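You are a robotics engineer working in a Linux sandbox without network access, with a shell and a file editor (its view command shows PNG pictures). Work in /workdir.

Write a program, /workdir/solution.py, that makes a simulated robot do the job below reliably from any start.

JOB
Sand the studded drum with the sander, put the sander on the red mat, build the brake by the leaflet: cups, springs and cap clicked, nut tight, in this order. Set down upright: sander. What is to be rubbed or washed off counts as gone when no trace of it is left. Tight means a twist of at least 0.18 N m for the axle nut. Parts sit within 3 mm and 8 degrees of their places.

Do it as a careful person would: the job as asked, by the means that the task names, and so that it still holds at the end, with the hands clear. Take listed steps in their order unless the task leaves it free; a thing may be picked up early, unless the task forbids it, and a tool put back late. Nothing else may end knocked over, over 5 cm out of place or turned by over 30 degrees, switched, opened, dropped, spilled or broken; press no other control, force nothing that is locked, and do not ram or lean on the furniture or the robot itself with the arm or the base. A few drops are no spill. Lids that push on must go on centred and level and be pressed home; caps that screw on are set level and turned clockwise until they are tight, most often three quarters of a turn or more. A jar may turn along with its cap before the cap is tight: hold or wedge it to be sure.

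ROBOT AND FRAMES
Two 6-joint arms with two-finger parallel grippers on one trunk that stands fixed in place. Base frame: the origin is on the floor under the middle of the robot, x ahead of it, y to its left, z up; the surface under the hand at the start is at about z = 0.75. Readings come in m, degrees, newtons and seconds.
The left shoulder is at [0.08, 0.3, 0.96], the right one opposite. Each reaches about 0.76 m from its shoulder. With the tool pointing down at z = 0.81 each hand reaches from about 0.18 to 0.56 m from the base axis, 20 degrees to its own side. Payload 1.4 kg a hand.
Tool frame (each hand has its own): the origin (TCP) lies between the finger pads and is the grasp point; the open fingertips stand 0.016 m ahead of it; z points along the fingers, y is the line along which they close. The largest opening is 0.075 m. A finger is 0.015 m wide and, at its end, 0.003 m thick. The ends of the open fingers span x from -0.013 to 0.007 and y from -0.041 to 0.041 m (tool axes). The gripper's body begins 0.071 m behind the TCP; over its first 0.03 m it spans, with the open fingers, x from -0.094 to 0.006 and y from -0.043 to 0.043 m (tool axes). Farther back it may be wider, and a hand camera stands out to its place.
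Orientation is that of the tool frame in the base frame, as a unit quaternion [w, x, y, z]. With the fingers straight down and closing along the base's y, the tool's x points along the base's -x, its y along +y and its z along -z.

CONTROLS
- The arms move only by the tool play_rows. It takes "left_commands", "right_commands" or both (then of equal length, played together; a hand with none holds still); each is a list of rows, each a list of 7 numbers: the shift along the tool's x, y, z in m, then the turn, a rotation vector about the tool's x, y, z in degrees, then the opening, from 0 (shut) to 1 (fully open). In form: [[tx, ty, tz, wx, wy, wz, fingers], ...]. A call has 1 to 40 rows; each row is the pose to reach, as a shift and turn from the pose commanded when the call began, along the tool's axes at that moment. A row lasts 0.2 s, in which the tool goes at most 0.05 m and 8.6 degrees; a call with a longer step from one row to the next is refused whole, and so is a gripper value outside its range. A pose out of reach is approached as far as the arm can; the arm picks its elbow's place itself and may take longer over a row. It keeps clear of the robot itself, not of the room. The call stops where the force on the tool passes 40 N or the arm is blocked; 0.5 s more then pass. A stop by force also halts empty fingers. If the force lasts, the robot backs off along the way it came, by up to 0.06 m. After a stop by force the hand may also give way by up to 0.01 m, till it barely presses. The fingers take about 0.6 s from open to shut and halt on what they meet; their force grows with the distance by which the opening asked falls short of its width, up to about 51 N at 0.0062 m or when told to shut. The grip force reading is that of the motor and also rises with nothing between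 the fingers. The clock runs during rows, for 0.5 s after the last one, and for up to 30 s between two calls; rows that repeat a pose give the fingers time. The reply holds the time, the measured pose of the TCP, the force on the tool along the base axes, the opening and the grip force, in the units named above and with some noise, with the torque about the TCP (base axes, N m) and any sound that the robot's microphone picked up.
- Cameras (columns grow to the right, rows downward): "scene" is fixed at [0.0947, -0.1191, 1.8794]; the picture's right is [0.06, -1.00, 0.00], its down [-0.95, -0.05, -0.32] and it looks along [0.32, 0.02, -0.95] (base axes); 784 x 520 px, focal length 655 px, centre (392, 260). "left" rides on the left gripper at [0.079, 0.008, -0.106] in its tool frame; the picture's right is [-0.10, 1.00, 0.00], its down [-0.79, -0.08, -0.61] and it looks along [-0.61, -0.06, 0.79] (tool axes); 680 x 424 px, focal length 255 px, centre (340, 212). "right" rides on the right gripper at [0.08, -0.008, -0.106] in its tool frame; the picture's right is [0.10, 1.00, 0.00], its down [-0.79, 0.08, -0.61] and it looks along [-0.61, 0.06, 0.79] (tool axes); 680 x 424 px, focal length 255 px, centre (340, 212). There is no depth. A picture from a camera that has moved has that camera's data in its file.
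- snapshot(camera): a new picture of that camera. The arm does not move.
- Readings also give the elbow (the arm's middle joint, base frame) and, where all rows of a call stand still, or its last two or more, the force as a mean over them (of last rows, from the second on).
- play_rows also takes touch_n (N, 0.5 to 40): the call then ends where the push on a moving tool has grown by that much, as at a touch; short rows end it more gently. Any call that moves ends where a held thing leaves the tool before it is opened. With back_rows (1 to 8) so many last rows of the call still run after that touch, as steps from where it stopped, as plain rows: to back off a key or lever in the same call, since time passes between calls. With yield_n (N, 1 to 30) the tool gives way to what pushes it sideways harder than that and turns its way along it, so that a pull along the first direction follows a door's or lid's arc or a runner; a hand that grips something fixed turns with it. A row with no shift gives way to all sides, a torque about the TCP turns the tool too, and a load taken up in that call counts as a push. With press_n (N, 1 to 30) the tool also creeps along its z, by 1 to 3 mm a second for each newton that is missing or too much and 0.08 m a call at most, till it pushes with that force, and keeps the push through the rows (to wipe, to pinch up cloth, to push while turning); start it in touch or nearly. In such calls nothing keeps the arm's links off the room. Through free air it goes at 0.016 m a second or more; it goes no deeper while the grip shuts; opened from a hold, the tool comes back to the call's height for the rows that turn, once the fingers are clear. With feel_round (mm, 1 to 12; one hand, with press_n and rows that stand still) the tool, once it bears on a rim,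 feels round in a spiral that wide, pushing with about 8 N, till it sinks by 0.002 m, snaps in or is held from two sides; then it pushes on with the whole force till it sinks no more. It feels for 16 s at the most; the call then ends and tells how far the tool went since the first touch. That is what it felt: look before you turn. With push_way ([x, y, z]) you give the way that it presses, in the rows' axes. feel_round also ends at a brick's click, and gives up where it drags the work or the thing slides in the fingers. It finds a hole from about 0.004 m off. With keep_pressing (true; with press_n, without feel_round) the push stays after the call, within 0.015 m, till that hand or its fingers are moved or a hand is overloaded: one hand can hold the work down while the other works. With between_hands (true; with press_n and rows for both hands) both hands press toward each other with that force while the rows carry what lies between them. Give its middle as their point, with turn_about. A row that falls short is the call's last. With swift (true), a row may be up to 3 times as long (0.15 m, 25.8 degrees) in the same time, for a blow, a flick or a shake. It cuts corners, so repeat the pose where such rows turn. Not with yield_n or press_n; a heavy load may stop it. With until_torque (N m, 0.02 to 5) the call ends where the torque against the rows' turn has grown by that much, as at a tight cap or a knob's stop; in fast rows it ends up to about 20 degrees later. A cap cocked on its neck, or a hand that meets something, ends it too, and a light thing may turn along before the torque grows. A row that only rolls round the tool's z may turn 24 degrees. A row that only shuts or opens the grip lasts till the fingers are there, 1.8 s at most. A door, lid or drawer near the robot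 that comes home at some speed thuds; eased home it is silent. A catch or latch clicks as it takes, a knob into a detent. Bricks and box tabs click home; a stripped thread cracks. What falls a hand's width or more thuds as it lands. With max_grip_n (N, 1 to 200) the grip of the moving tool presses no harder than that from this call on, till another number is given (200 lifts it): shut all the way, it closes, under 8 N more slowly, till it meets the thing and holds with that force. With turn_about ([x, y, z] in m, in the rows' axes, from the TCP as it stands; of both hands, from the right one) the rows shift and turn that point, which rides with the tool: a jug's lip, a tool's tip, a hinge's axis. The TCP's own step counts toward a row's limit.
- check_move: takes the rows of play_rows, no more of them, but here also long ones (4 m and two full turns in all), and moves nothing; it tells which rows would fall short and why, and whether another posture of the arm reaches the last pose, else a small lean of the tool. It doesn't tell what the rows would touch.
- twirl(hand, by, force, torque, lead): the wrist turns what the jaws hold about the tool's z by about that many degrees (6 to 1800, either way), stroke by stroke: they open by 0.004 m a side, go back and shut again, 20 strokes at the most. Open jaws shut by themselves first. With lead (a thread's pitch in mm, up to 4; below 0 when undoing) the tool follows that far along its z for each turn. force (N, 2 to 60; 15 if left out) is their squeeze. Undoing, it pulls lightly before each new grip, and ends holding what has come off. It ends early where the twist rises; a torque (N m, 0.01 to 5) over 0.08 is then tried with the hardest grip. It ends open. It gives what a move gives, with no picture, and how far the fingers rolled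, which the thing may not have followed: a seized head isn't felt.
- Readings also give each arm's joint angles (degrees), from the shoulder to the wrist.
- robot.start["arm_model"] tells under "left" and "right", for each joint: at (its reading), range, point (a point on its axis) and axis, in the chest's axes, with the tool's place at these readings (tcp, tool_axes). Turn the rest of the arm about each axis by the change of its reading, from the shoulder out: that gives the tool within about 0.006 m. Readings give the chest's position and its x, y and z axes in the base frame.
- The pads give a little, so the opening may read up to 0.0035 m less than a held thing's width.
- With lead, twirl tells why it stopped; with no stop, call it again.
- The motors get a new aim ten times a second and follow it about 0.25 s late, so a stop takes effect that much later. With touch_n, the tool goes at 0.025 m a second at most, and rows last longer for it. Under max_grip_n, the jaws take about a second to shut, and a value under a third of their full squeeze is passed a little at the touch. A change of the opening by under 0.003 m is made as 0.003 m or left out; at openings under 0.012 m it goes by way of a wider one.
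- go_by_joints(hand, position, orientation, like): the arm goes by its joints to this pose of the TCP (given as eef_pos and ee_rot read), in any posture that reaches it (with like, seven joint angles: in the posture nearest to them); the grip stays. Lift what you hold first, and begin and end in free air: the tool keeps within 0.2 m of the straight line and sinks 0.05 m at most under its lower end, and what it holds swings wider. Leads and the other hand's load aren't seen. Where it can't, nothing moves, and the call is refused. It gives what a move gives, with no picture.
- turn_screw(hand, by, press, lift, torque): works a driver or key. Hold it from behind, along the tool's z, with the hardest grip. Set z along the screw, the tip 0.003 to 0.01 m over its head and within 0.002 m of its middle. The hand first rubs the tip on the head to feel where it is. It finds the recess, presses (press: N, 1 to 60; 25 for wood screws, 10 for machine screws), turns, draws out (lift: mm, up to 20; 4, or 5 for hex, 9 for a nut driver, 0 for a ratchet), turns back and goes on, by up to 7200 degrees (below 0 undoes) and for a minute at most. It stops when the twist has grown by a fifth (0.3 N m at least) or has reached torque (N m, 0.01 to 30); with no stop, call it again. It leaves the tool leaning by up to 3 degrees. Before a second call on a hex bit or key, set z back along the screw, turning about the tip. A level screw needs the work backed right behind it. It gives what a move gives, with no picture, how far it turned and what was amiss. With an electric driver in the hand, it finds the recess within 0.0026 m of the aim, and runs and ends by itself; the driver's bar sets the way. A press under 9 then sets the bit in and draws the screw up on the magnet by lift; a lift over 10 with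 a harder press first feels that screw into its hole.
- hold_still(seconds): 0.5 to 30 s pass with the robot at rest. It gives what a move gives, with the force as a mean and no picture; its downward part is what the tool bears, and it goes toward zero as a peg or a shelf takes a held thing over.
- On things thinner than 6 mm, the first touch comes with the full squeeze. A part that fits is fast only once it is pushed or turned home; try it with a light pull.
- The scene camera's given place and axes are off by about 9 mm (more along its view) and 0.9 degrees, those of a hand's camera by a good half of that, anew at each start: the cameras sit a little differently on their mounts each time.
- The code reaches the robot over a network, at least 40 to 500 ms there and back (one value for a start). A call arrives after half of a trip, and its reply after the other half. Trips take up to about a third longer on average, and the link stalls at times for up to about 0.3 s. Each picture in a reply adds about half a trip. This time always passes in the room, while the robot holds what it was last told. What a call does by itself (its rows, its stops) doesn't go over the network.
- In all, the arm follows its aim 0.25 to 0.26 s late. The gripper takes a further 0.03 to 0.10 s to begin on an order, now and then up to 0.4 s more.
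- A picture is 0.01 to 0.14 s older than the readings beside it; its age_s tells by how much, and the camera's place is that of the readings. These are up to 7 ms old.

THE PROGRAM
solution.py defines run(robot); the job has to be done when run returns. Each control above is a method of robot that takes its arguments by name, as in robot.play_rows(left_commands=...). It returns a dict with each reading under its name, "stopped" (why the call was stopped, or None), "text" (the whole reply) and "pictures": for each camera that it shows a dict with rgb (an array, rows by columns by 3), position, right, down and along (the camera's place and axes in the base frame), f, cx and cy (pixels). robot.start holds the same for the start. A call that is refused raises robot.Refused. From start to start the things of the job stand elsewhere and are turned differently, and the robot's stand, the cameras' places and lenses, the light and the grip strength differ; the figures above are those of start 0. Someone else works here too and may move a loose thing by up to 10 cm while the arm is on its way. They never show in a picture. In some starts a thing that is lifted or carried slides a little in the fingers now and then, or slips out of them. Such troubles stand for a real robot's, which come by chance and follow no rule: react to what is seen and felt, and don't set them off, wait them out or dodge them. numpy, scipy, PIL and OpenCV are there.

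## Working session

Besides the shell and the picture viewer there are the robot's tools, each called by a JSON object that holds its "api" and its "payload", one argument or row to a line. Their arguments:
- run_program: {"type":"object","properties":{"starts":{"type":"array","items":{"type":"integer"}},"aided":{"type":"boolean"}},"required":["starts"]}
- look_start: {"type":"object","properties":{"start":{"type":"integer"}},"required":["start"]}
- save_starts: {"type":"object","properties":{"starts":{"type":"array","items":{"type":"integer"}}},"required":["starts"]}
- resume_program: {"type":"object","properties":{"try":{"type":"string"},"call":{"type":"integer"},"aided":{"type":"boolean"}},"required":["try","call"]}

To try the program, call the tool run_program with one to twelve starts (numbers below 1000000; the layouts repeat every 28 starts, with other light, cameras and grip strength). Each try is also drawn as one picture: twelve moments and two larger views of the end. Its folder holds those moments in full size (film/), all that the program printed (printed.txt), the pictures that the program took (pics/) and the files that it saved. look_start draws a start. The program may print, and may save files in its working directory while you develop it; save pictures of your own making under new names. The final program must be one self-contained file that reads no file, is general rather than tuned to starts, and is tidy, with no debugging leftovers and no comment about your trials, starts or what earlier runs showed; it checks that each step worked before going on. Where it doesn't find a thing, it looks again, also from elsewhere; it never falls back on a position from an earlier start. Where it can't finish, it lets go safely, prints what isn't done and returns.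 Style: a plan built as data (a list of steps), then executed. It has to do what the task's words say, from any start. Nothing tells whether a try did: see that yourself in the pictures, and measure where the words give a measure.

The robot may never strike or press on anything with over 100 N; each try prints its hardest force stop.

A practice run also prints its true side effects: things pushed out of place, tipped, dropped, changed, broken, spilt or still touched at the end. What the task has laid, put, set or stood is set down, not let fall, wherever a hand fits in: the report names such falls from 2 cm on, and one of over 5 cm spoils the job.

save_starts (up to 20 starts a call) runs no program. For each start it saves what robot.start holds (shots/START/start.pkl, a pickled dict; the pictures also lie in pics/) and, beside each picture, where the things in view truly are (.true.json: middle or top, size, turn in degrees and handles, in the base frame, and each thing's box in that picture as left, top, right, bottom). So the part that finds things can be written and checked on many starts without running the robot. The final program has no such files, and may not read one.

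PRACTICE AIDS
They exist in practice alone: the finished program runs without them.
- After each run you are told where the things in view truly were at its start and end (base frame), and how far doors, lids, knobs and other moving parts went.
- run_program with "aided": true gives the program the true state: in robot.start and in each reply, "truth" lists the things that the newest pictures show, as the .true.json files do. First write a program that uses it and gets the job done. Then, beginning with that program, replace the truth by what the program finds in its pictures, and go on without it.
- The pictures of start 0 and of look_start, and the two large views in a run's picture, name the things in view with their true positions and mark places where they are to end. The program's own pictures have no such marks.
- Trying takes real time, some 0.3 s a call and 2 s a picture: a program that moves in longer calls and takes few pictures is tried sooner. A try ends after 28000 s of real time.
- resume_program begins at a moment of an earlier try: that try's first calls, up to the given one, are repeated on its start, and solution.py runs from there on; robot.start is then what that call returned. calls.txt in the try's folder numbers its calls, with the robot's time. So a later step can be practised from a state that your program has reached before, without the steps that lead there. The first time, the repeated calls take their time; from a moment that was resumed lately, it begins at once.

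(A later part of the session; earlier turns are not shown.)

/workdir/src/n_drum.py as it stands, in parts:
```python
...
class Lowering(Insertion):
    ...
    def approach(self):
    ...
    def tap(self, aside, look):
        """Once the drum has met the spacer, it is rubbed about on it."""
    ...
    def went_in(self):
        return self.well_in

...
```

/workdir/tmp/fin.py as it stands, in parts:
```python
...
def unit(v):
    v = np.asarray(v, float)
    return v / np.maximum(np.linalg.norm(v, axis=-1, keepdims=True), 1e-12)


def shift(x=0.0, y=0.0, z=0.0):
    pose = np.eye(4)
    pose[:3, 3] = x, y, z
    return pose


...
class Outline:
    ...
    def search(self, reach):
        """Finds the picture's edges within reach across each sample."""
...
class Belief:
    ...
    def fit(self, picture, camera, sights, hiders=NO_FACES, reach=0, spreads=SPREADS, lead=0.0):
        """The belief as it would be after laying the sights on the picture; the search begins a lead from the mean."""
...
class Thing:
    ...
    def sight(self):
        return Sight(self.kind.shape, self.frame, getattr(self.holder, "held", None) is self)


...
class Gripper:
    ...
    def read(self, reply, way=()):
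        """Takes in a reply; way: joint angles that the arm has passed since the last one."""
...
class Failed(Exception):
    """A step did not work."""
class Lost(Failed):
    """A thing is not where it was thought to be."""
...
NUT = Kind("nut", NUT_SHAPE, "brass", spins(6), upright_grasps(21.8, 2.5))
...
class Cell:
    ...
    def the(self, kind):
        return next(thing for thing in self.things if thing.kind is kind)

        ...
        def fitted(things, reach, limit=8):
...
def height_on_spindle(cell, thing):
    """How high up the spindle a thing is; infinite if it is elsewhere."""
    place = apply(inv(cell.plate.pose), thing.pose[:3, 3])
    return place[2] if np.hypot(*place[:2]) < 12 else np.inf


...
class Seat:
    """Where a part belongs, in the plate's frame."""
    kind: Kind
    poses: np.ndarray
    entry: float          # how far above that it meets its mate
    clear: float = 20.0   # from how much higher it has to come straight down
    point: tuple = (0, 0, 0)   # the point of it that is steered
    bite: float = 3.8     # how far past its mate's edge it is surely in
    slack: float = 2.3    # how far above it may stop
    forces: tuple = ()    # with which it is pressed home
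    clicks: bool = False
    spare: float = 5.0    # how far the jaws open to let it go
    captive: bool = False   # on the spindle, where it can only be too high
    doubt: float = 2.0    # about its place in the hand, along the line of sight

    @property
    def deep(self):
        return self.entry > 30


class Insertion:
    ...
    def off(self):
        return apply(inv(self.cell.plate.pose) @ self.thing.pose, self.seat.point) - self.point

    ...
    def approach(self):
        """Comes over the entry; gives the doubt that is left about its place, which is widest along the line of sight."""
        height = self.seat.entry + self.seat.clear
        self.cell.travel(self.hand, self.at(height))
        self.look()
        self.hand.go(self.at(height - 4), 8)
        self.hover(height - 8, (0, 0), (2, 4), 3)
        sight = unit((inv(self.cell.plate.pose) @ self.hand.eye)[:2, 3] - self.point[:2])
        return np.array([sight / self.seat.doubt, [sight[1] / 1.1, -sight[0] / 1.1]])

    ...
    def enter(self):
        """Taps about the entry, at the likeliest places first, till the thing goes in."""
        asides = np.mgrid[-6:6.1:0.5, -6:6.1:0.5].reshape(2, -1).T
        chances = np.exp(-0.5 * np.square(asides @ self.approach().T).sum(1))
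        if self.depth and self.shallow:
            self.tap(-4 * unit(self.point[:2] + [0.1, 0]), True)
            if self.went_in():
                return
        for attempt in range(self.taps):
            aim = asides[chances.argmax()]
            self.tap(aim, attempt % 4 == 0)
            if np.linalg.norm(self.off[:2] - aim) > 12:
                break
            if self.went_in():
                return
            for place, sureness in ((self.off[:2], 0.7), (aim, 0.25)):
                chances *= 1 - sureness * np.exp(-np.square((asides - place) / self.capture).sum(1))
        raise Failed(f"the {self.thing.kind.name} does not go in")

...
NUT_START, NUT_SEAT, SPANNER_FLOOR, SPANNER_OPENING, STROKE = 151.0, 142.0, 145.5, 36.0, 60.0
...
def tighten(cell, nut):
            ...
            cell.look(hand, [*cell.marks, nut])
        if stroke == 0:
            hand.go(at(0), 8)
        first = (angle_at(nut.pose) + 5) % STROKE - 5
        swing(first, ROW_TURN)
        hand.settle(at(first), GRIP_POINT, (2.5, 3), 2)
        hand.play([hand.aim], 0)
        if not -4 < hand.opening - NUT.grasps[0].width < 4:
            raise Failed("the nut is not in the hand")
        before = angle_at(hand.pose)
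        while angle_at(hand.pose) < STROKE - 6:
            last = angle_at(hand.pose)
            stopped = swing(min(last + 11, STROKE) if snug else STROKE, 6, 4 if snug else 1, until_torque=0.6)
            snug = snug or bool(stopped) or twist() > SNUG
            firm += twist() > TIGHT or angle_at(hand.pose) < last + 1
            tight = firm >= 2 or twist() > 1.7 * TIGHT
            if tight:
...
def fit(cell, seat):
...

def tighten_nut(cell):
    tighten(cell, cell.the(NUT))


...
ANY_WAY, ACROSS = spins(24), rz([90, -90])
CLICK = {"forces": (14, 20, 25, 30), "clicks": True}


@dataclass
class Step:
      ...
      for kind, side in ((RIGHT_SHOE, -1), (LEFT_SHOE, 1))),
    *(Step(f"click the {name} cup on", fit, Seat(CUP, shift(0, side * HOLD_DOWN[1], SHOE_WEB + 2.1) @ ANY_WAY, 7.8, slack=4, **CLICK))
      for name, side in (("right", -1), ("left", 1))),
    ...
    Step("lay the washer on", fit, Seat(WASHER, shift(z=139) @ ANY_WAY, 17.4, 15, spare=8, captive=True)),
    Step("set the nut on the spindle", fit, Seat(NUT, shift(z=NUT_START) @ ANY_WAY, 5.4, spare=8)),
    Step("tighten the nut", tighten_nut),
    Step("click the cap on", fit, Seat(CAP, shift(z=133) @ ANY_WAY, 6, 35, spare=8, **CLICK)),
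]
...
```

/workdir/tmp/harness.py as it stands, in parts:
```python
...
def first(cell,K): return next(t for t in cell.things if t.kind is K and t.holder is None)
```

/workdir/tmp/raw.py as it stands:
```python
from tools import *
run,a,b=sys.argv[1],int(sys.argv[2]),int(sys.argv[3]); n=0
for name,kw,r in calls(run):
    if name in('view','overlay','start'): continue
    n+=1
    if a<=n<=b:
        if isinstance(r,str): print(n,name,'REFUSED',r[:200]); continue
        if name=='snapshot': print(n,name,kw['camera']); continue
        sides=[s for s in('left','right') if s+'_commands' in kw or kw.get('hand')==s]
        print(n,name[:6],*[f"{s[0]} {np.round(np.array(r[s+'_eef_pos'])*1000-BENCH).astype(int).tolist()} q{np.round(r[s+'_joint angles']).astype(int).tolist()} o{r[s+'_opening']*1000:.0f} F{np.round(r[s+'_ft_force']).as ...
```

```bash
cd /workdir; tmp/lg 083_147 275 332 "" 260 | head -70
```

```text
[275] look l plate:0.56/481 left shoe:0.65/379 f0.80 s3.7 
[275] sits [-1.3 0.3 0.3] 0.2 T[544,109,59]/90/180
[275] saved before 6 275
[275] STEP 6 click the right cup on t 668.2 cpu 72.9
[275] route cup 3.9 157 r36@[317 263 0]:1.1 r36@[544 13 61]:2.8
[276] moved l 28 0.7 6.1
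[278] moved r 47 0.7 8.0
[279] look r cup:0.78/120 f0.73 s1.0 
[281] look r cup:0.74/122 f0.72 s2.3 
[287] took cup right off [0.4 0.5 -0 -0.2 0.1 0.1] opening 15.2 [0.8 0.4 1.4]
[289] slip? cup 0.74 0.75 [-1.1 -0.1 0.1 0.5 -3 -0 ] [-2 -0.1 0.1 0.7 -4.2 -0 ]
[289] look r cup:0.74/125 f0.69 s3.0 
[289] route cup 2.7 109 r1@[323 266 39]:0.0 r1@[544 13 61]:2.7
[290] moved r 30 0.6 2.2
[291] slip? cup 0.73 0.72 [-1.7 -0.2 0.1 0.3 -1.8 -0 ] [-2.6 -0.3 0.4 0 0.8 -0.1]
[291] look r plate:0.64/372 cup:0.73/125 f0.68 s2.8 
[295] slip? cup 0.72 0.73 [-2.1 -0.3 0.2 0.7 -0.8 -0 ] [-1.6 -0.3 0.3 0.3 2.6 -0.1]
[295] look r plate:0.70/332 cup:0.72/125 f0.65 s2.4 
[299] sink [-0 4.] 3.0 [1.2 5.1 0.1] [0.1 -0.4 -0.2] [0.5 0.3 4.7] T[546,25,67]/92/2 
[303] look r plate:0.62/342 cup:0.51/82 f0.69 s3.0 
[303] sits [0.2 -0.6 -2.3] 0.1 T[544,37,54]/7/90
[303] choose 1.8 right 152.0
[304] moved r 8 0.5 3.3
[305] look r plate:0.61/428 cup:0.30/104 f0.52 s4.0 BAD
[307] look r plate:0.62/439 cup:0.34/80 f0.54 s3.7 BAD
[311] on [-4.2 3.8 7.7]
[312] bear 14 [-4.6 -3.1 4.3] [-0.8 -0.5 -0.7]
[313] bear 20 [-5.8 -3 5.3] [-0.9 0.2 -0.9]
[314] bear 25 [-3.8 -2.9 3.9] [-0.3 -0.4 -0 ]
[315] bear 30 stopped in row 7 (right hand): the arm was blocked (hand on [-2.3 -0.6 2.3] [-0.7 0.4 0.4]
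[319] look r plate:0.62/463 cup:0.31/110 f0.50 s4.1 BAD
[320] moved r 5 0.4 5.2
[321] look r plate:0.62/535 cup:0.37/105 f0.61 s4.9 BAD
[322] moved r 12 0.7 2.4
[323] look r plate:0.63/406 cup:0.41/74 f0.64 s4.6 BAD
[324] moved r 12 0.5 5.2
[325] look r plate:0.65/484 cup:0.43/118 f0.56 s2.8 
[325] FAILED click the right cup on the cup is not in its seat fit:3119 press_home:3091 check_seat:3055
[329] moved r 9 1.2 4.5
[330] look r plate:0.64/479 f0.82 s2.1 
[331] moved r 32 0.7 4.2
[332] moved l 35 2.1 5.2
```

```bash
cd /workdir; python tmp/ov.py 083_start147 291,295,303,305 "cols=2,size=620"; grep -n "HOLD_DOWN\b" src/f_parts.py | head; grep -n "CUP_SHAPE" src/f_parts.py; grep -h "sink" runs/083_start1{25,26,33,37,38,44,52}/log.txt | grep -E "sink \[-?0 -?4\.\]" | cut -c1-150; head -c 1500 runs/083_start147/printed.txt
```

```text
6:ANCHOR, HOLD_DOWN, SPRING_HOLE, POCKET = (-55.2, 16.1), (0.1, 56.45), (37.0, 43.3), 56.0
17:    *(pin(2.24, DECK, HOLD_DOWN_TOP, 1, GREY).placed(shift(HOLD_DOWN[0], s * HOLD_DOWN[1])) for s in (1, -1)),
35:CUP_SHAPE = lathe([(2.75, 0, 0), (8.5, 0, 4), (8.5, 1.8, 1), (6.3, 1.8, 0), (6.3, 10.2, 0), (8.5, 10.2, 0), (8.5, 12, 3),
click the right cup on: the cup is not in its seat
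click the right cup on: the cup is out of reach
click the right cup on: the cup is out of reach
click the right cup on: the cup is out of reach
click the right cup on: the cup is out of reach
click the right cup on: the cup is out of reach
click the right cup on: the cup is out of reach
click the right cup on: the cup is out of reach
click the right cup on: the cup is out of reach
click the right cup on: the cup is out of reach
click the right cup on: the cup is out of reach
click the right cup on: the cup is out of reach
click the right cup on: the cup is out of reach
click the right cup on: the cup is out of reach
```

View /workdir/tmp/m1.png

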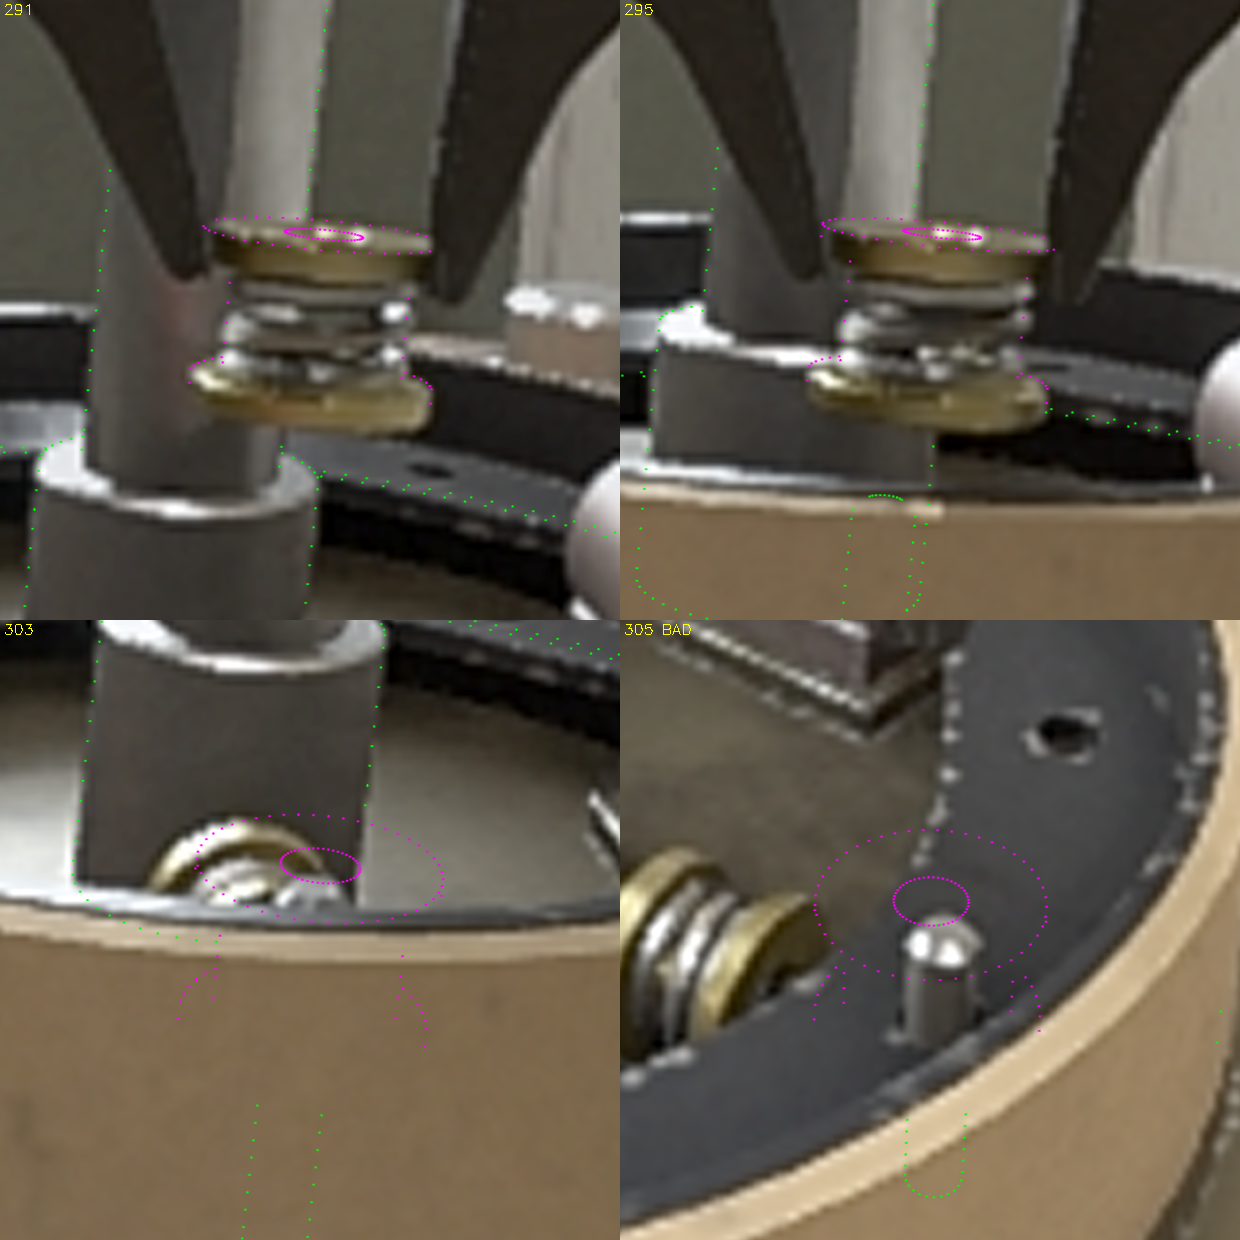

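```bash
cd /workdir; cat > tmp/t100.py <<'EOF'
import re,glob,sys,numpy as np
def nums(s): return [float(x) for x in re.findall(r'-?\d+\.?\d*',s)]
for r in sorted(glob.glob('runs/07[58]_*')+glob.glob('runs/083_*')):
    L=open(r+'/log.txt').read().split('\n')
    for step in (6,7):
        a=[i for i,l in enumerate(L) if f'STEP {step} ' in l]
        b=[i for i,l in enumerate(L) if f'STEP {step+1} ' in l]
        if not a: continue
        seg=L[a[0]:b[0] if b else None]
        sinks=[l for l in seg if '] sink ' in l]
        routes=[l for l in seg if 'route cup' in l]
        fin=[l for l in seg if re.search(r'T\[',l)]
        if not sinks: continue
        T=lambda l: nums(re.search(r'T\[(.*?)\]',l).group(1))
        g=re.findall(r'\[(.*?)\]',sinks[0])
        last=T(fin[-1]); first=T(sinks[0]); off=nums(g[2])
        err=np.array(first[:2])-last[:2]-off[:2]
        print(r[5:],step,'taps',len(sinks),'aside',g[1],'off',g[2],'err',err.round(1),'dz',round(first[2]-last[2]-off[2],1),routes[-1].split()[-4][:4] if routes else '', 'F' if any('FAILED' in l for l in seg) else '')
EOF
python tmp/t100.py
```

```text
075_start100 6 taps 2 aside -0.  4. off 2.3 6.7 7.4 err [-0.3  0.3] dz -0.4 37]: 
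075_start100 7 taps 1 aside 0. 0. off  0.3  0.7 -0.  err [-0.3 -0.7] dz 0.0 37]: 
075_start101 6 taps 23 aside 0. 0. off 0.4 1.4 8.9 err [-0.4 -5.4] dz 2.1 31]: 
075_start101 7 taps 15 aside -0. -4. off  1.5 -2.6  8.2 err [3.5 0.6] dz -0.2 48]: 
075_start102 6 taps 2 aside -0.  4. off -1.7  3.7  7.2 err [0.7 2.3] dz 0.8 38]: 
075_start102 7 taps 1 aside 0. 0. off -0.2 -1.7 -0.8 err [0.2 1.7] dz 0.8 39]: 
075_start103 6 taps 2 aside -0.  4. off 1.3 6.7 7.8 err [ 0.7 -1.7] dz 0.2 39]: 
075_start103 7 taps 1 aside 0. 0. off  0.1 -0.2 -0.3 err [-0.1  0.2] dz 0.3 38]: 
075_start104 6 taps 1 aside 0. 0. off -0.6  0.3 -1.2 err [ 0.6 -0.3] dz 1.2 r1@[ 
075_start104 7 taps 1 aside 0. 0. off  1.  -0.9  2.2 err [-1.   0.9] dz -2.2 34]: 
075_start108 6 taps 3 aside -0.  4. off 2.5 7.  7.4 err [-0.5  0. ] dz -0.4 36]: 
075_start108 7 taps 3 aside 0. 0. off  2.3 -0.8  7.2 err [-0.3 -0.2] dz 1.8 39]: 
075_start109 6 taps 2 aside -0.  4. off 1.9 2.9 6.4 err [0.1 1.1] dz 1.6 37]: 
075_start109 7 taps 1 aside 0. 0. off -0.  -1.5 -0.7 err [0.  1.5] dz 0.7 36]: 
075_start110 6 taps 1 aside -0.  4. off 0.4 4.3 2.2 err [ -7.4 -26.3] dz 22.8 34]: F
075_start97 6 taps 5 aside 0. 0. off -0.9  0.5  7.7 err [ 1.9 -2.5] dz 1.3 38]: 
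075_start97 7 taps 1 aside 0. 0. off -0.4  0.7  0.9 err [ 0.4 -0.7] dz -0.9 37]: 
075_start98 6 taps 2 aside -0.  4. off 0.9 3.8 7.4 err [-0.9  0.2] dz 0.6 39]: F
075_start98 7 taps 2 aside 0. 0. off  0.4 -1.8  5.5 err [0.6 0.8] dz 2.5 36]: 
075_start99 6 taps 4 aside -0.  4. off 1.9 3.1 6.8 err [0.1 0.9] dz 1.2 36]: 
075_start99 7 taps 1 aside 0. 0. off -0.5 -0.9  0.4 err [0.5 0.9] dz -0.4 36]: 
078_start113 6 taps 4 aside -0.  4. off 3.1 3.1 6.6 err [-0.1 -0.1] dz 1.4 37]: 
078_start113 7 taps 2 aside 0. 0. off -1.3  0.4  7.6 err [-0.7  1.6] dz 0.4 37]: 
078_start114 6 taps 1 aside 0. 0. off -0.1 -0.   1.1 err [0.1 0. ] dz -1.1 34]: 
078_start114 7 taps 3 aside 0. 0. off  2.1 -0.9  7.3 err [-0.1 -0.1] dz 0.7 35]: 
078_start115 6 taps 2 aside -0.  4. off 0.4 4.  7.  err [0.6 1. ] dz 1.0 38]: F
078_start115 7 taps 3 aside 0. 0. off -0.3  0.3  6.9 err [0.3 1.7] dz 2.1 36]: 
078_start116 6 taps 3 aside -0.  4. off 3.3 3.  7.5 err [-0.3  1. ] dz 0.5 37]: 
078_start116 7 taps 7 aside -0. -4. off  2.7 -4.1  5.9 err [0.3 0.1] dz 2.1 41]: 
078_start117 6 taps 3 aside -0.  4. off 1.7 1.3 8.3 err [-0.7  0.7] dz -0.3 37]: 
078_start117 7 taps 1 aside 0. 0. off  0.4 -1.6 -0.7 err [-0.4  1.6] dz 0.7 35]: F
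078_start118 6 taps 2 aside -0.  4. off 0.3 3.9 6.6 err [-0.3  1.1] dz 1.4 35]: 
078_start118 7 taps 3 aside 0. 0. off -0.4  1.   7.6 err [0.4 1. ] dz 0.4 36]: 
078_start119 6 taps 3 aside -0.  4. off 1.5 5.8 6.3 err [-0.5  3.2] dz 1.7 34]: 
078_start119 7 taps 1 aside 0. 0. off -0.1  0.2 -0.1 err [ 0.1 -0.2] dz 0.1 38]: 
078_start120 6 taps 9 aside -0.  4. off 0.6 3.9 8.9 err [-0.6  2.1] dz -0.9 37]: 
078_start120 7 taps 1 aside 0. 0. off -0.5 -0.9 -0.7 err [0.5 0.9] dz 0.7 36]: 
078_start121 6 taps 3 aside 0. 0. off  0.  -0.1  6.7 err [0.  1.1] dz 0.3 37]: 
078_start121 7 taps 1 aside 0. 0. off -0.3 -0.3 -1.3 err [0.3 0.3] dz 1.3 37]: 
078_start123 6 taps 2 aside 0. 0. off 1.  0.3 9.7 err [-1.   1.7] dz -2.7 37]: 
078_start123 7 taps 1 aside 0. 0. off  0.3 -0.8 -0.4 err [-0.3  0.8] dz 0.4 36]: 
083_start122 6 taps 2 aside 0. 0. off 0.7 1.6 9.  err [ 0.3 -0.6] dz -2.0 36]: 
083_start122 7 taps 2 aside 0. 0. off 0.2 0.2 6.7 err [-0.2  0.8] dz 1.3 37]: 
083_start125 6 taps 13 aside 0. 0. off 1.9 1.4 6.9 err [ 0.1 -4.4] dz 1.1 37]: 
083_start125 7 taps 3 aside 0. 0. off -0.8  0.1  6.7 err [0.8 2.9] dz 1.3 37]: 
083_start126 6 taps 2 aside -0.  4. off 1.6 3.4 7.3 err [ 0.4 -0.4] dz 0.7 38]: 
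083_start126 7 taps 3 aside 0. 0. off 0.5 1.1 6.3 err [0.5 0.9] dz 1.7 36]: 
083_start133 6 taps 2 aside -0.  4. off 1.3 3.1 5.7 err [ 0.7 -0.1] dz 2.3 36]: 
083_start133 7 taps 1 aside 0. 0. off -0.  -1.6 -0.1 err [0.  1.6] dz 0.1 38]: 
083_start135 6 taps 8 aside -0.  4. off 0.  5.5 7.2 err [0.  0.5] dz -0.2 98]: F
083_start135 7 taps 1 aside 0. 0. off -0.6 -0.6 -0.6 err [0.6 0.6] dz 0.6 36]: 
083_start137 6 taps 2 aside -0.  4. off 1.9 3.3 6.6 err [-0.9  0.7] dz 1.4 37]: 
083_start137 7 taps 1 aside 0. 0. off  0.3 -0.5 -0.7 err [-0.3  0.5] dz 0.7 35]: 
083_start138 6 taps 8 aside -0.  4. off 2.5 4.4 8.1 err [-2.5 -4.4] dz -8.1 33]: 
083_start138 7 taps 1 aside 0. 0. off -0.6 -0.5 -1.3 err [0.6 0.5] dz 1.3 39]: 
083_start139 6 taps 2 aside -0.  4. off 1.5 5.9 7.1 err [-0.5  0.1] dz 0.9 34]: 
083_start139 7 taps 2 aside -0. -4. off  1.5 -5.1  7.3 err [-1.5  0.1] dz 1.7 36]: 
083_start144 6 taps 3 aside -0.  4. off 1.9 2.2 6.  err [-0.9  0.8] dz 2.0 37]: 
083_start144 7 taps 2 aside -0. -4. off  2.3 -4.7  6.9 err [-1.3 -0.3] dz 1.1 37]: 
083_start147 6 taps 1 aside -0.  4. off 1.2 5.1 0.1 err [  0.8 -17.1] dz 12.9 39]: F
083_start152 6 taps 2 aside -0.  4. off -0.4  4.5  6.7 err [-0.6  1.5] dz 1.3 36]: 
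083_start152 7 taps 7 aside 0. 0. off -1.1  0.   6.5 err [1.1 2. ] dz 1.5 34]: 
```

```bash
cd /workdir; for r in runs/078_* runs/083_*; do awk '/STEP 15 /{f=1} /STEP 16 /{f=0} f' $r/log.txt | grep -E "sink|sits|level|route nut" | cut -c1-120 | sed "s|^|${r:5:3}_${r:14} |" ; done | head -120
```

```text
078_113 [922] route nut -0.2 1 r9@[430 -13   0]:-0.1 r9@[543  69 151]:-0.0
078_113 [931] route nut -0.0 1 r1@[431 -12  33]:0.0 r1@[543  69 151]:-0.0
078_113 [939] sink [0. 0.] 3.0 [-0.4  0.8 -0.3] [-0.1  0.  -0. ] [-0.1 -0.4  4.6] T[545, 70, 157]/-31/0 
078_113 [943] sits [-0.3  0.3 -0.1] 0.4 T[545, 70, 157]/-31/0
078_114 [1023] route nut 2.2 1 l1@[198  -4   0]:1.4 l1@[442 118 150]:0.8
078_114 [1033] route nut 0.8 1 l1@[199  -4  32]:0.0 l1@[442 118 150]:0.8
078_114 [1039] route nut 0.4 1 l1@[171   8  81]:0.0 l1@[413 288   0]:0.4
078_114 [1048] route nut -0.2 1 l5@[415 288   0]:-0.1 l5@[442 118 150]:-0.1
078_114 [1057] route nut -0.1 1 l1@[417 290  33]:0.0 l1@[442 118 150]:-0.1
078_114 [1064] sink [0. 0.] 3.0 [ 0.7 -0.6 -1.2] [-0.1 -0.4  0.1] [-3.   1.2  4.6] T[445, 120, 157]/88/0 
078_114 [1068] sits [-0.1 -0.3  0.4] 1.1 T[445, 120, 157]/89/0
078_115 [1049] route nut 0.4 1 l5@[256 128   0]:0.5 l5@[494 219 151]:-0.1
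078_115 [1057] route nut -0.1 1 l1@[257 126  35]:0.0 l1@[494 219 151]:-0.1
078_115 [1063] sink [0. 0.] 3.0 [-0.2  0.2  2.6] [-0.   0.2  0.1] [-2.4  1.1  5. ] T[492, 221, 162]/-17/2 
078_115 [1064] sink [0. 0.] 3.0 [-0.   0.1  2.2] [-0.1 -0.   0.1] [ 0.3  0.  10.4] T[492, 221, 162]/-17/2 
078_115 [1064] level 154.7 []
078_115 [1070] sink [ 1.5 -0.5] 3.0 [-0.8 -0.4  2.3] [-0.   0.2 -0.2] [-0.2  0.1  7.5] T[492, 220, 162]/-17/2 
078_115 [1071] sink [ 1.5 -0.5] 3.0 [-0.6 -0.4  2.3] [-0.1  0.2  0. ] [-0.7  0.6  8.1] T[492, 220, 162]/-17/2 
078_115 [1071] level 154.7 [154.7]
078_115 [1073] sink [-1.5  1. ] 3.0 [-1.9  0.4  2.8] [-0.3 -0.3 -0.1] [ 1.  -1.   4.6] T[491, 221, 162]/-17/1 
078_115 [1074] sink [-1.5  1. ] 3.0 [-1.7  0.6  2.1] [-0.2 -0.2 -0. ] [-1.6  0.1  6.3] T[491, 221, 162]/-17/1 
078_115 [1074] level 154.5 [154.7 154.7]
078_115 [1080] sink [ 1.5 -0.5] 3.0 [0.5 1.1 2.1] [0.1 0.2 0.3] [-2.6  0.6  6.5] T[493, 222, 162]/-16/2 
078_115 [1081] sink [ 1.5 -0.5] 3.0 [0.7 0.6 2. ] [-0.1 -0.1  0.3] [0.3 0.8 7.8] T[493, 222, 162]/-16/1 
078_115 [1081] level 154.6 [154.7 154.7 154.5]
078_115 [1086] sink [ 1. -1.] 3.0 [ 2.7 -0.2 -2.5] [ 0.2 -0.3  0.2] [1.1 0.4 5.2] T[495, 220, 157]/-16/0 
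078_115 [1090] sits [ 0.  -0.1 -0.2] 0.8 T[495, 220, 157]/-16/0
078_116 [897] route nut 0.1 1 l7@[415   7   0]:0.2 l7@[592 118 151]:-0.1
078_116 [905] route nut -0.1 1 l1@[418   6  34]:0.0 l1@[592 118 151]:-0.1
078_116 [912] sink [0. 0.] 3.0 [ 1.9 -0.7 -1.4] [-0.2 -0.5  0.2] [1.  0.1 5.9] T[595, 120, 157]/-15/0 
078_116 [916] sits [-0.1 -0.3 -0.4] 0.7 T[595, 120, 157]/-15/0
078_117 [990] route nut -0.2 1 l8@[ 391 -143    0]:-0.1 l8@[546  18 150]:-0.1
078_117 [1001] route nut -0.1 1 l1@[ 393 -143   33]:0.0 l1@[546  18 150]:-0.1
078_117 [1012] sink [0. 0.] 3.0 [-0.  -0.8  0.8] [-0.4 -0.1  0.4] [-0.2  1.  10.2] T[545, 20, 157]/-89/0 
078_117 [1016] sits [ 0.1 -0.6 -0.1] 1.1 T[545, 20, 157]/-89/0
078_118 [1038] route nut 0.4 9 r8@[486  -2   0]:0.5 r8@[494 118 150]:-0.1
078_118 [1052] route nut -0.1 1 r1@[486  -3  30]:0.0 r1@[494 118 150]:-0.1
078_118 [1065] sink [0. 0.] 3.0 [ 0.3 -0.3 -0.7] [ 0.4 -0.4 -0.1] [0.2 0.4 7.9] T[495, 120, 157]/-136/0 
078_118 [1069] sits [ 0.3 -0.2 -0.2] 0.5 T[495, 120, 157]/-136/0
078_120 [973] route nut -0.2 1 l6@[332 -69   0]:-0.1 l6@[492  24 151]:-0.1
078_120 [984] route nut -0.1 1 l1@[329 -70  35]:0.0 l1@[492  24 151]:-0.1
078_120 [995] sink [0. 0.] 3.0 [ 0.7 -1.5 -1.4] [-0.2 -0.3 -0.1] [-1.6 -0.6  5.4] T[495, 20, 157]/-30/0 
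078_120 [999] sits [-0.1 -0.9 -0.9] 1.0 T[495, 20, 157]/-30/0
078_121 [805] route nut -0.2 1 l6@[365 -84   0]:-0.1 l6@[493  23 151]:-0.1
078_121 [814] route nut -0.1 1 l1@[366 -84  31]:0.0 l1@[493  23 151]:-0.1
078_121 [820] sink [0. 0.] 3.0 [ 1.  -1.7 -0.9] [-0.3 -0.4  0.1] [-0.3 -0.8  1.8] T[495, 20, 157]/150/0 
078_121 [824] sits [-0.  -0.9 -0.5] 1.2 T[495, 20, 157]/150/0
078_123 [874] route nut -0.0 1 l6@[ 391 -116   -1]:0.1 l6@[499  21 150]:-0.1
078_123 [887] route nut -0.1 1 l1@[ 391 -116   32]:0.0 l1@[499  21 150]:-0.1
078_123 [893] sink [0. 0.] 3.0 [ 2.5 -1.6 -1.1] [-0.3 -0.8  0.2] [-0.5 -0.4  1.4] T[495, 20, 157]/30/0 
078_123 [897] sits [-0.1 -0.8 -0.2] 0.7 T[495, 20, 157]/30/0
083_122 [923] route nut -0.1 1 l6@[384 -65   0]:-0.0 l6@[500  69 151]:-0.1
083_122 [933] route nut -0.1 1 l1@[383 -64  34]:0.0 l1@[500  69 151]:-0.1
083_122 [941] sink [0. 0.] 3.0 [ 0.9 -0.2 -0.1] [-0.  -0.1 -0. ] [-0.1  1.7  5. ] T[495, 70, 157]/149/0 
083_122 [945] sits [ 0.2 -0.2 -0.3] 1.0 T[495, 70, 157]/149/0
083_125 [856] route nut -0.2 1 r8@[336  57   0]:-0.1 r8@[445 123 151]:-0.1
083_125 [866] route nut -0.1 1 r1@[337  58  34]:0.0 r1@[445 123 151]:-0.1
083_125 [875] sink [0. 0.] 3.0 [ 1.1  1.1 -0.1] [ 0.3 -0.1 -0.2] [-0.3  0.5  6.6] T[445, 120, 157]/-15/0 
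083_125 [879] sits [-0.1  0.5  0.2] 0.5 T[445, 120, 157]/-15/0
083_126 [887] route nut -0.1 1 l6@[322 -63   0]:0.0 l6@[545 121 151]:-0.1
083_126 [896] route nut -0.1 1 l1@[324 -62  34]:0.0 l1@[545 121 151]:-0.1
083_126 [902] sink [0. 0.] 3.0 [ 0.3 -0.5  3.5] [-0.1 -0.4 -0.2] [ 5.5 -1.9  5.8] T[543, 121, 162]/-76/1 
083_126 [903] sink [0. 0.] 3.0 [ 1.8 -0.7 -1.7] [-0.1 -0.3  0. ] [ 1.2 -0.7  2.3] T[545, 120, 157]/-76/0 
083_126 [907] sits [-0.  -0.2 -0.7] 0.6 T[545, 120, 157]/-76/0
083_133 [936] route nut 0.1 1 l6@[451 -18   0]:0.2 l6@[542 118 151]:-0.1
083_133 [949] route nut 0.1 1 l6@[414  20   0]:0.2 l6@[542 118 151]:-0.1
083_133 [957] route nut -0.1 1 l1@[414  19  36]:0.0 l1@[542 118 151]:-0.1
083_133 [963] sink [0. 0.] 3.0 [ 1.1 -1.4 -1.8] [-0.1 -0.1 -0.1] [-0.2  1.3  5.1] T[545, 120, 157]/-135/0 
083_133 [967] sits [-0.1 -0.2 -1.1] 0.5 T[545, 120, 157]/-135/0
083_135 [1025] route nut 0.1 1 l5@[312  14   0]:0.1 l5@[491 123 151]:-0.1
083_135 [1034] route nut -0.1 1 l1@[322   3  34]:0.0 l1@[491 123 151]:-0.1
083_135 [1041] sink [0. 0.] 3.0 [ 0.5 -0.9  2.1] [-0.2 -0.8 -0.3] [ 0.4 -0.8  5.4] T[493, 121, 162]/43/1 
083_135 [1042] sink [0. 0.] 3.0 [ 0.7 -0.9  2.1] [-0.3 -0.6 -0.2] [-3.1  0.2  3.2] T[493, 121, 162]/44/1 
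083_135 [1042] level 155.2 []
083_135 [1048] sink [-1.   0.5] 3.0 [-0.6  0.1  1.9] [-0.1 -0.3  0. ] [ 1.8 -0.3  6.2] T[491, 122, 162]/44/1 
083_135 [1048] level 155.3 [155.2]
083_135 [1053] sink [1.  0.5] 3.0 [0.5 0.6 2. ] [-0.1 -0.2  0.1] [-0.8  0.4  4.7] T[493, 122, 162]/44/0 
083_135 [1054] sink [1.  0.5] 3.0 [0.9 0.5 1.1] [-0.1 -0.3 -0.1] [1. 0. 8.] T[493, 122, 162]/44/0 
083_135 [1058] sits [-0.1  1.7  0.3] 1.1 T[493, 123, 160]/43/17
083_137 [871] route nut -0.1 1 l5@[422  38   0]:0.1 l5@[541 175 151]:-0.1
083_137 [882] route nut -0.1 1 l1@[424  35  36]:0.0 l1@[541 175 151]:-0.1
083_137 [888] sink [0. 0.] 3.0 [ 0.6 -1.5 -0.8] [-0.1  0.2 -0.5] [ 3.7 -0.4  2.9] T[545, 170, 157]/-16/0 
083_137 [892] sits [-0.2 -0.6 -0.3] 0.9 T[545, 170, 157]/-16/0
083_138 [1034] route nut -0.2 1 l7@[ 397 -102    0]:-0.1 l7@[546  21 151]:-0.1
083_138 [1042] route nut -0.1 1 l1@[ 398 -103   34]:0.0 l1@[546  21 151]:-0.1
083_138 [1051] sink [0. 0.] 3.0 [ 2.  -0.7 -0.8] [-0.  -0.3  0.1] [0.9 0.5 4.5] T[545, 20, 157]/-151/0 
083_138 [1055] sits [ 0.1 -0.3 -0.6] 0.8 T[545, 20, 157]/-150/0
083_144 [854] route nut 0.1 1 l7@[414   6   0]:0.2 l7@[592 117 151]:-0.1
083_144 [863] route nut -0.1 1 l1@[415   4  35]:0.0 l1@[592 117 151]:-0.1
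083_144 [874] sink [0. 0.] 3.0 [ 1.1 -0.3 -1. ] [-0.1 -0.1  0.3] [ 1.2 -0.7  5.3] T[595, 120, 157]/-15/0 
083_144 [878] sits [ 0.2 -0.2 -0.5] 0.9 T[595, 120, 157]/-15/0
083_152 [903] route nut -0.2 1 l5@[367 -69   0]:-0.1 l5@[491  72 151]:-0.1
083_152 [913] route nut -0.1 1 l1@[368 -71  34]:0.0 l1@[491  72 151]:-0.1
083_152 [920] sink [0. 0.] 3.0 [ 0.4 -0.9 -2.1] [-0.1 -0.1 -0.3] [-0.9  0.6  3.8] T[495, 70, 157]/-90/0 
083_152 [924] sits [-0.3 -0.4 -0.6] 1.0 T[495, 70, 157]/-90/0
```

```bash
cd /workdir; tmp/lg 083_135 1025 1085 "" 200 | head -60
```

```text
[1025] look r drum:0.60/203 washer:0.47/72 f0.65 s3.3 
[1025] sits [0.4 -0.8 1.6] 1.6 T[495,120,143]/-105/4
[1025] saved before 15 1025
[1025] STEP 15 set the nut on the spindle t 1620.4 cpu 205.5
[1025] route nut 0.1 1 l5@[312 14 0]:0.1 l5@[491 123 151]:-0.1
[1026] moved r 37 0.8 4.3
[1027] moved l 33 0.6 1.9
[1028] look l nut:0.70/130 f0.80 s0.9 
[1030] look l nut:0.67/114 f0.80 s1.7 
[1032] took nut left off [-1.1 -0.5 -0.2 -0 0.2 -0 ] opening 21.0 [-0.1 0.7 3.4]
[1034] slip? nut 0.70 0.71 [1.3 0.1 -0.8 -0.4 -1.3 0.7] [2.3 -0.1 -1.3 1.1 -0.2 1.2]
[1034] look l nut:0.70/90 f0.82 s1.4 
[1034] route nut -0.1 1 l1@[322 3 34]:0.0 l1@[491 123 151]:-0.1
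[1035] moved l 19 0.9 2.9
[1036] slip? nut 0.71 0.73 [2.3 -0 -1.5 -0.2 -1.9 0.9] [4.1 -0.1 -2.8 -0.7 -3.5 1.1]
[1036] look l drum:0.61/309 nut:0.71/91 f0.81 s1.8 
[1040] slip? nut 0.71 0.73 [2.9 -0.1 -1.8 0.4 -1.7 1.1] [4.1 -0.1 -2.8 -0.4 -3.2 1.2]
[1040] look l drum:0.58/272 nut:0.71/90 f0.81 s2.3 
[1041] sink [0 0.] 3.0 [0.5 -0.9 2.1] [-0.2 -0.8 -0.3] [0.4 -0.8 5.4] T[493,121,162]/43/1 
[1042] sink [0 0.] 3.0 [0.7 -0.9 2.1] [-0.3 -0.6 -0.2] [-3.1 0.2 3.2] T[493,121,162]/44/1 
[1042] level 155.2 []
[1048] sink [-1 0.5] 3.0 [-0.6 0.1 1.9] [-0.1 -0.3 0 ] [1.8 -0.3 6.2] T[491,122,162]/44/1 
[1048] level 155.3 [155.2]
[1053] sink [1 0.5] 3.0 [0.5 0.6 2 ] [-0.1 -0.2 0.1] [-0.8 0.4 4.7] T[493,122,162]/44/0 
[1054] sink [1 0.5] 3.0 [0.9 0.5 1.1] [-0.1 -0.3 -0.1] [1 0 8.] T[493,122,162]/44/0 
[1058] look l drum:0.56/289 nut:0.49/130 f0.81 s2.7 
[1058] sits [-0.1 1.7 0.3] 1.1 T[493,123,160]/43/17
[1058] saved before 16 1058
[1058] STEP 16 tighten the nut t 1711.8 cpu 209.5
[1058] spanner 0.4 left 160.0 10.0
[1059] moved l 6 0.4 3.1
[1060] look l drum:0.62/278 nut:0.27/130 f0.81 s3.7 BAD
[1064] turn 0 24.8 57.9 2.8 1.8 151.3
[1069] turn 1 24.3 7.5 1.4 0.4 151.3
[1070] turn 1 24.3 17.8 0.5 -0.5 151.3
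[1071] turn 1 24.0 27.5 1.3 0.3 151.3
[1072] turn 1 24.0 36.9 1.6 0.6 151.3
[1073] turn 1 24.0 47.2 -0.1 -1.1 151.3
[1074] turn 1 23.8 57.6 0.8 -0.2 151.3
[1077] HEARD thud
[1078] FAILED tighten the nut the nut is not in the hand tighten_nut:3158 tighten:2564
[1081] spanner 0.4 left 160.0 10.0
[1082] moved l 1 0.3 1.4
[1083] look l drum:0.60/283 nut:0.18/130 f0.81 s4.6 BAD
```

```bash
cd /workdir; tmp/e <<'EOF'
sub('l_moves','''        chances = np.exp(-0.5 * np.square(asides @ self.approach().T).sum(1))
        if self.depth and self.shallow:
            self.tap(-4 * unit(self.point[:2] + [0.1, 0]), True)
            if self.went_in():
                return
''','''        sureness, inward = self.approach(), -unit(self.point[:2] + [0.1, 0])
        chances = np.exp(-0.5 * np.square(asides @ sureness.T).sum(1)) * (asides @ inward <= self.seat.brink)
        if self.shallow and (self.depth or self.seat.bite > self.seat.entry):   # a sure miss, to compare the others with
            self.tap(np.copysign(4, sureness[1] @ inward) * unit(sureness[1]), True)
            self.went_in()
''')
sub('l_moves','''            if self.went_in():
                return
            for place, sureness in ((self.off[:2], 0.7), (aim, 0.25)):
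                chances *= 1 - sureness * np.exp''','''            if self.went_in() and self.off[:2] @ inward < self.seat.brink + 0.7:
                return
            for place, weight in ((self.off[:2], 0.7), (aim, 0.25)):
                chances *= 1 - weight * np.exp''')
sub('l_moves','''    doubt: float = 2.0    # about its place in the hand, along the line of sight
''','''    doubt: float = 2.0    # about its place in the hand, along the line of sight
    brink: float = np.inf   # farther than this towards the spindle, it might go down beside its mate and fall
''')
sub('l_moves','''"""Comes over the entry; gives the doubt that is left about its place, which is widest along the line of sight."""''',
'''"""Comes over the entry; gives how sure its place is along the line of sight and, much surer, across it."""''')
sub('r_job','7.8, slack=4, **CLICK))','7.8, slack=4, brink=3, **CLICK))')
sub('r_job','''    Step("set the nut on the spindle", fit, Seat(NUT, shift(z=NUT_START) @ ANY_WAY, 5.4, spare=8)),
    Step("tighten the nut", tighten_nut),
''','''    Step("set the nut on the spindle", fit, THREAD_START),
    Step("tighten the nut", tighten_nut, THREAD_START),
''')
sub('r_job','''CLICK = {"forces": (14, 20, 25, 30), "clicks": True}
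''','''CLICK = {"forces": (14, 20, 25, 30), "clicks": True}
THREAD_START = Seat(NUT, shift(z=NUT_START) @ ANY_WAY, 5.4, bite=7, spare=8)
''')
sub('r_job','''def tighten_nut(cell):
    tighten(cell, cell.the(NUT))
''','''def tighten_nut(cell, seat):
    if seat not in cell.fitted and height_on_spindle(cell, cell.the(NUT)) > NUT_START + 1.5:
        fit(cell, seat)
    try:
        tighten(cell, cell.the(NUT))
    except Lost:
        cell.fitted.pop(seat, None)
        raise
''')
sub('o_nut','''            raise Failed("the nut is not in the hand")''','''            raise Lost(nut)''')
EOF
tmp/lg 083_122 1128 1240 "" 220 | grep -v "look . drum\|moved r" | head -120
```

```text
[1130] turn 34 20.8 59.6 0.7 0.2 143.8
[1135] turn 35 20.8 59.6 0.7 0.2 143.8
[1141] turn 36 20.8 58.8 2.3 1.8 142.1
[1146] turn 37 20.8 8.3 2.0 1.5 142.1
[1147] turn 37 20.8 17.6 2.3 1.8 142.1
[1148] turn 37 20.8 26.3 3.2 2.7 142.1
[1149] turn 37 20.8 34.9 3.3 2.8 142.1
[1153] saved before 17 1153
[1153] STEP 17 click the cap on t 2225.2 cpu 223.8
[1153] choose 3.6 left 122.0
[1154] moved l 18 1.8 8.7
[1155] look l cap:0.67/167 f0.81 s14.4 BAD
[1155] look l cap:0.67/167 f0.81 s14.4 BAD
[1155] FAILED click the cap on the cap is not where it should be fit:3118 insert:3063 fetch:1867 tug:1758 close_on:1701 look:1696
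[1158] moved l 1 4.4 30.7
[1158] FAILED click the cap on the left hand was held up on its way find_again:2875 views_of:2834 travel:1431 move:1444
[1162] moved l 2 0.4 1.5
[1164] moved l 7 0.5 1.6
[1166] moved l 27 0.4 3.8
[1167] again 0 cap False 1.76 [772.4 290.9 14.8]
[1167] choose inf left 130.0
[1167] FAILED click the cap on the cap is out of reach fit:3118 insert:3063 fetch:1868
[1168] moved l 24 1.5 5.5
[1170] moved l 12 0.1 2.4
[1172] moved l 26 0.6 4.5
[1173] again 0 cap False 1.77 [771.2 290.9 14.8]
[1173] choose inf left 130.0
[1173] FAILED click the cap on the cap is out of reach fit:3118 insert:3063 fetch:1868
[1174] moved l 24 0.5 3.8
[1176] moved l 12 0.5 2.0
[1178] moved l 26 0.6 4.8
[1179] again 0 cap False 1.76 [772.4 290.8 14.8]
[1179] choose inf left 130.0
[1179] FAILED click the cap on the cap is out of reach fit:3118 insert:3063 fetch:1868
[1180] moved l 24 0.3 4.3
[1182] moved l 12 1.1 2.3
[1184] moved l 26 0.7 4.5
[1185] again 0 cap False 1.76 [772 290.8 14.8]
[1185] choose inf left 130.0
[1185] FAILED click the cap on the cap is out of reach fit:3118 insert:3063 fetch:1868
[1186] moved l 24 1.3 6.5
[1188] moved l 12 1.0 4.3
[1190] moved l 26 0.4 4.7
[1191] again 0 cap False 1.76 [771.9 291 14.8]
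[1191] choose inf left 130.0
[1191] FAILED click the cap on the cap is out of reach fit:3118 insert:3063 fetch:1868
[1192] moved l 24 0.5 2.8
[1194] moved l 12 1.0 2.0
[1196] moved l 26 0.5 4.0
[1197] again 0 cap False 1.76 [772.6 290.7 14.8]
[1197] choose inf left 130.0
[1197] FAILED click the cap on the cap is out of reach fit:3118 insert:3063 fetch:1868
[1198] moved l 24 0.9 5.5
[1200] moved l 12 0.8 2.2
[1202] moved l 26 1.3 6.6
[1203] again 0 cap False 1.77 [771.9 290.6 14.8]
[1203] choose inf left 130.0
[1203] FAILED click the cap on the cap is out of reach fit:3118 insert:3063 fetch:1868
[1204] moved l 24 0.7 5.1
[1206] moved l 12 0.6 1.8
[1208] moved l 26 0.6 4.0
[1209] again 0 cap False 1.78 [772 290.6 14.8]
[1209] choose inf left 130.0
[1209] FAILED click the cap on the cap is out of reach fit:3118 insert:3063 fetch:1868
[1210] moved l 24 0.5 4.7
[1212] moved l 12 0.6 1.8
[1214] moved l 26 0.6 5.0
[1215] again 0 cap False 1.75 [771.5 290.3 14.8]
[1215] choose 4.6 left 122.0
[1216] moved l 30 4.8 16.5
[1217] look l cap:0.00/156 f0.81 s0.3 BAD
[1217] look l cap:0.00/156 f0.81 s0.3 BAD
[1217] FAILED click the cap on the cap is not where it should be fit:3118 insert:3063 fetch:1867 tug:1758 close_on:1701 look:1696
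[1220] moved l 12 3.9 23.7
[1220] FAILED click the cap on the left hand was held up on its way find_again:2875 views_of:2834 travel:1431 move:1444
[1224] moved l 1 0.3 4.0
[1226] moved l 12 0.4 1.0
[1228] moved l 26 0.5 4.6
[1229] again 0 cap False 1.73 [772.4 291.1 14.8]
[1229] choose inf left 130.0
[1229] FAILED click the cap on the cap is out of reach fit:3118 insert:3063 fetch:1868
[1230] moved l 24 0.3 1.5
[1232] moved l 12 0.3 1.8
[1234] moved l 26 0.5 3.3
[1235] again 0 cap False 1.74 [771 290.3 14.8]
[1235] choose 4.4 left 122.0
[1236] moved l 30 1.7 12.6
[1237] look l cap:0.06/161 f0.81 s4.7 BAD
[1237] look l cap:0.07/164 f0.81 s3.7 BAD
[1237] FAILED click the cap on the cap is not where it should be fit:3118 insert:3063 fetch:1867 tug:1758 close_on:1701 look:1696
[1237] END failed 17 the cap is not where it should be
```

```bash
cd /workdir; python tmp/raw.py 083_start122 1153 1159 | cut -c1-420; python tmp/raw.py 083_start122 1216 1220 | cut -c1-420; python tmp/ov.py 083_start122 1155,1217,1237 "cols=3,size=420"; cat src/d_kin.py
```

```text
1153 snapshot left
1154 play_r l [758, 299, 76] q[-3, 79, 0, 26, 21, 76, -11] o75 F[3, 0, 2]  
1155 snapshot left
1156 play_r l [755, 299, 65] q[-3, 81, 0, 25, 22, 76, -11] o75 F[-2, -1, 0]  
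1157 play_r l [754, 298, 115] q[-2, 77, 0, 22, 28, 76, -11] o75 F[-2, 0, 0]  
1158 play_r l [619, 292, 152] q[2, 34, 0, 90, 7, 88, -22] o75 F[-5, 0, 0]  stopped in row 6 (left hand): the arm was blocked; the commanded pose is now the measured one
1159 play_r l [617, 292, 150] q[2, 34, 0, 91, 6, 88, -22] o75 F[-3, 0, -1]  stopped in row 1 (left hand): the arm was blocked; the commanded pose is now the measured one
1216 play_r l [749, 297, 47] q[-2, 83, 0, 23, 24, 76, -10] o75 F[-2, 0, 0]  
1217 snapshot left
1218 play_r l [750, 297, 40] q[-2, 85, 0, 20, 24, 76, -10] o75 F[5, 0, -1]  
1219 play_r l [745, 296, 90] q[-2, 76, 0, 28, 25, 76, -10] o75 F[-6, 1, -1]  
1220 play_r l [603, 292, 104] q[2, 38, 0, 90, 9, 88, -22] o75 F[-3, 0, -1]  stopped in row 13 (left hand): the arm was blocked; the commanded pose is now the measured one

# ---------------------------------------------------------------------------------------------
# The arms' kinematics. Joints: base, shoulder, elbow, wrist pitch, wrist swing, roll.
# ---------------------------------------------------------------------------------------------

SIDES = {"left": 1, "right": -1}
UPPER_ARM, FOREARM, FOREARM_BEND, WRIST = 264.0, 252.3, 13.78, 74.0
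FULL_STRETCH = 515.0   # from the shoulder to the wrist
TCP_FROM_WRIST = np.array([44.0, 0.0, 166.4])
LINK_MASSES = {1: (1.2, (0, 0, 132)), 2: (0.8, (0, 0, 130)), 3: (0.4, (-20, 0, 50)), 4: (0.4, (0, 0, 20)),
               5: (0.7, (10, 0, 80))}


def shoulder(side):
    return np.array([60.0, 300.0 * SIDES[side], 210.0])


def link_poses(side, joints):
    """The poses of the six links, each with its origin on its joint's axis, and of the tool."""
    s, joints = SIDES[side], np.moveaxis(joints, -1, 0)
    steps = (shift(*shoulder(side)) @ rz(-s * joints[0]), shift(20) @ ry(joints[1]),
             shift(z=UPPER_ARM) @ ry(joints[2] - FOREARM_BEND), shift(z=FOREARM) @ ry(joints[3] + FOREARM_BEND),
             shift(z=WRIST) @ rx(s * (90 - joints[4])), rz(-s * joints[5]), shift(*TCP_FROM_WRIST))
    return list(itertools.accumulate(steps, np.matmul))


def forward(side, joints):
    return link_poses(side, joints)[-1]


def inverse(side, pose, short=0.0):
    """The joint angles for one or many poses of the tool, elbow up; NaN where the arm falls short by more than is allowed."""
    s = SIDES[side]
    x, y, z = np.moveaxis(pose[..., :3, 3] - pose[..., :3, :3] @ TCP_FROM_WRIST - shoulder(side), -1, 0)
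    base = angle_of(x, y)
    local = rz(-base) @ pose
    pitch = angle_of(local[..., 2, 2], local[..., 0, 2]) % 360
    local = ry(-pitch) @ local
    swing = angle_of(local[..., 2, 2], -local[..., 1, 2])
    local = rx(-swing) @ local
    roll = angle_of(local[..., 0, 0], local[..., 1, 0])
    out = np.hypot(x, y) - 20 - WRIST * np.sin(np.radians(pitch))
    up = z - WRIST * np.cos(np.radians(pitch))
    span = np.hypot(out, up)
    cosine = (span.clip(20, FULL_STRETCH) ** 2 - UPPER_ARM ** 2 - FOREARM ** 2) / (2 * UPPER_ARM * FOREARM)
    bend = np.arccos(np.where(span < FULL_STRETCH + short, cosine, np.nan))
    upper = angle_of(up, out) - angle_of(UPPER_ARM + FOREARM * cosine, FOREARM * np.sin(bend))
    elbow = np.degrees(bend) + FOREARM_BEND
    return np.stack([-s * base, upper, elbow, pitch - upper - elbow, 90 - s * swing, -s * roll], -1)


def screws(side, links):
    """Columns: the motion, in the base's axes, for one degree of each joint."""
    s = SIDES[side]
    axes = np.array([link[:3, k] * sign for link, k, sign in zip(links, (2, 1, 1, 1, 0, 2), (-s, 1, 1, 1, -s, -s))])
    return np.c_[np.radians(np.cross([link[:3, 3] for link in links[:6]], axes)), axes].T


def joint_torques(side, joints, force, point, torque=(0.0, 0.0, 0.0)):
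    """What a force (N) at a point of the tool and a torque (N m) come to at the joints."""
    moment = np.cross(point, force) / 1000 + torque
    return screws(side, link_poses(side, joints)).T @ np.r_[np.degrees(force) / 1000, moment]


def weight_torques(side, joints):
    links = link_poses(side, joints)
    motions, torques = screws(side, links), np.zeros(6)
    for k, (mass, centre) in LINK_MASSES.items():
        force = -9.81 * mass * UP
        torques[:k + 1] += motions[:, :k + 1].T @ np.r_[np.degrees(force), np.cross(apply(links[k], centre), force)] / 1000
    return torques
```

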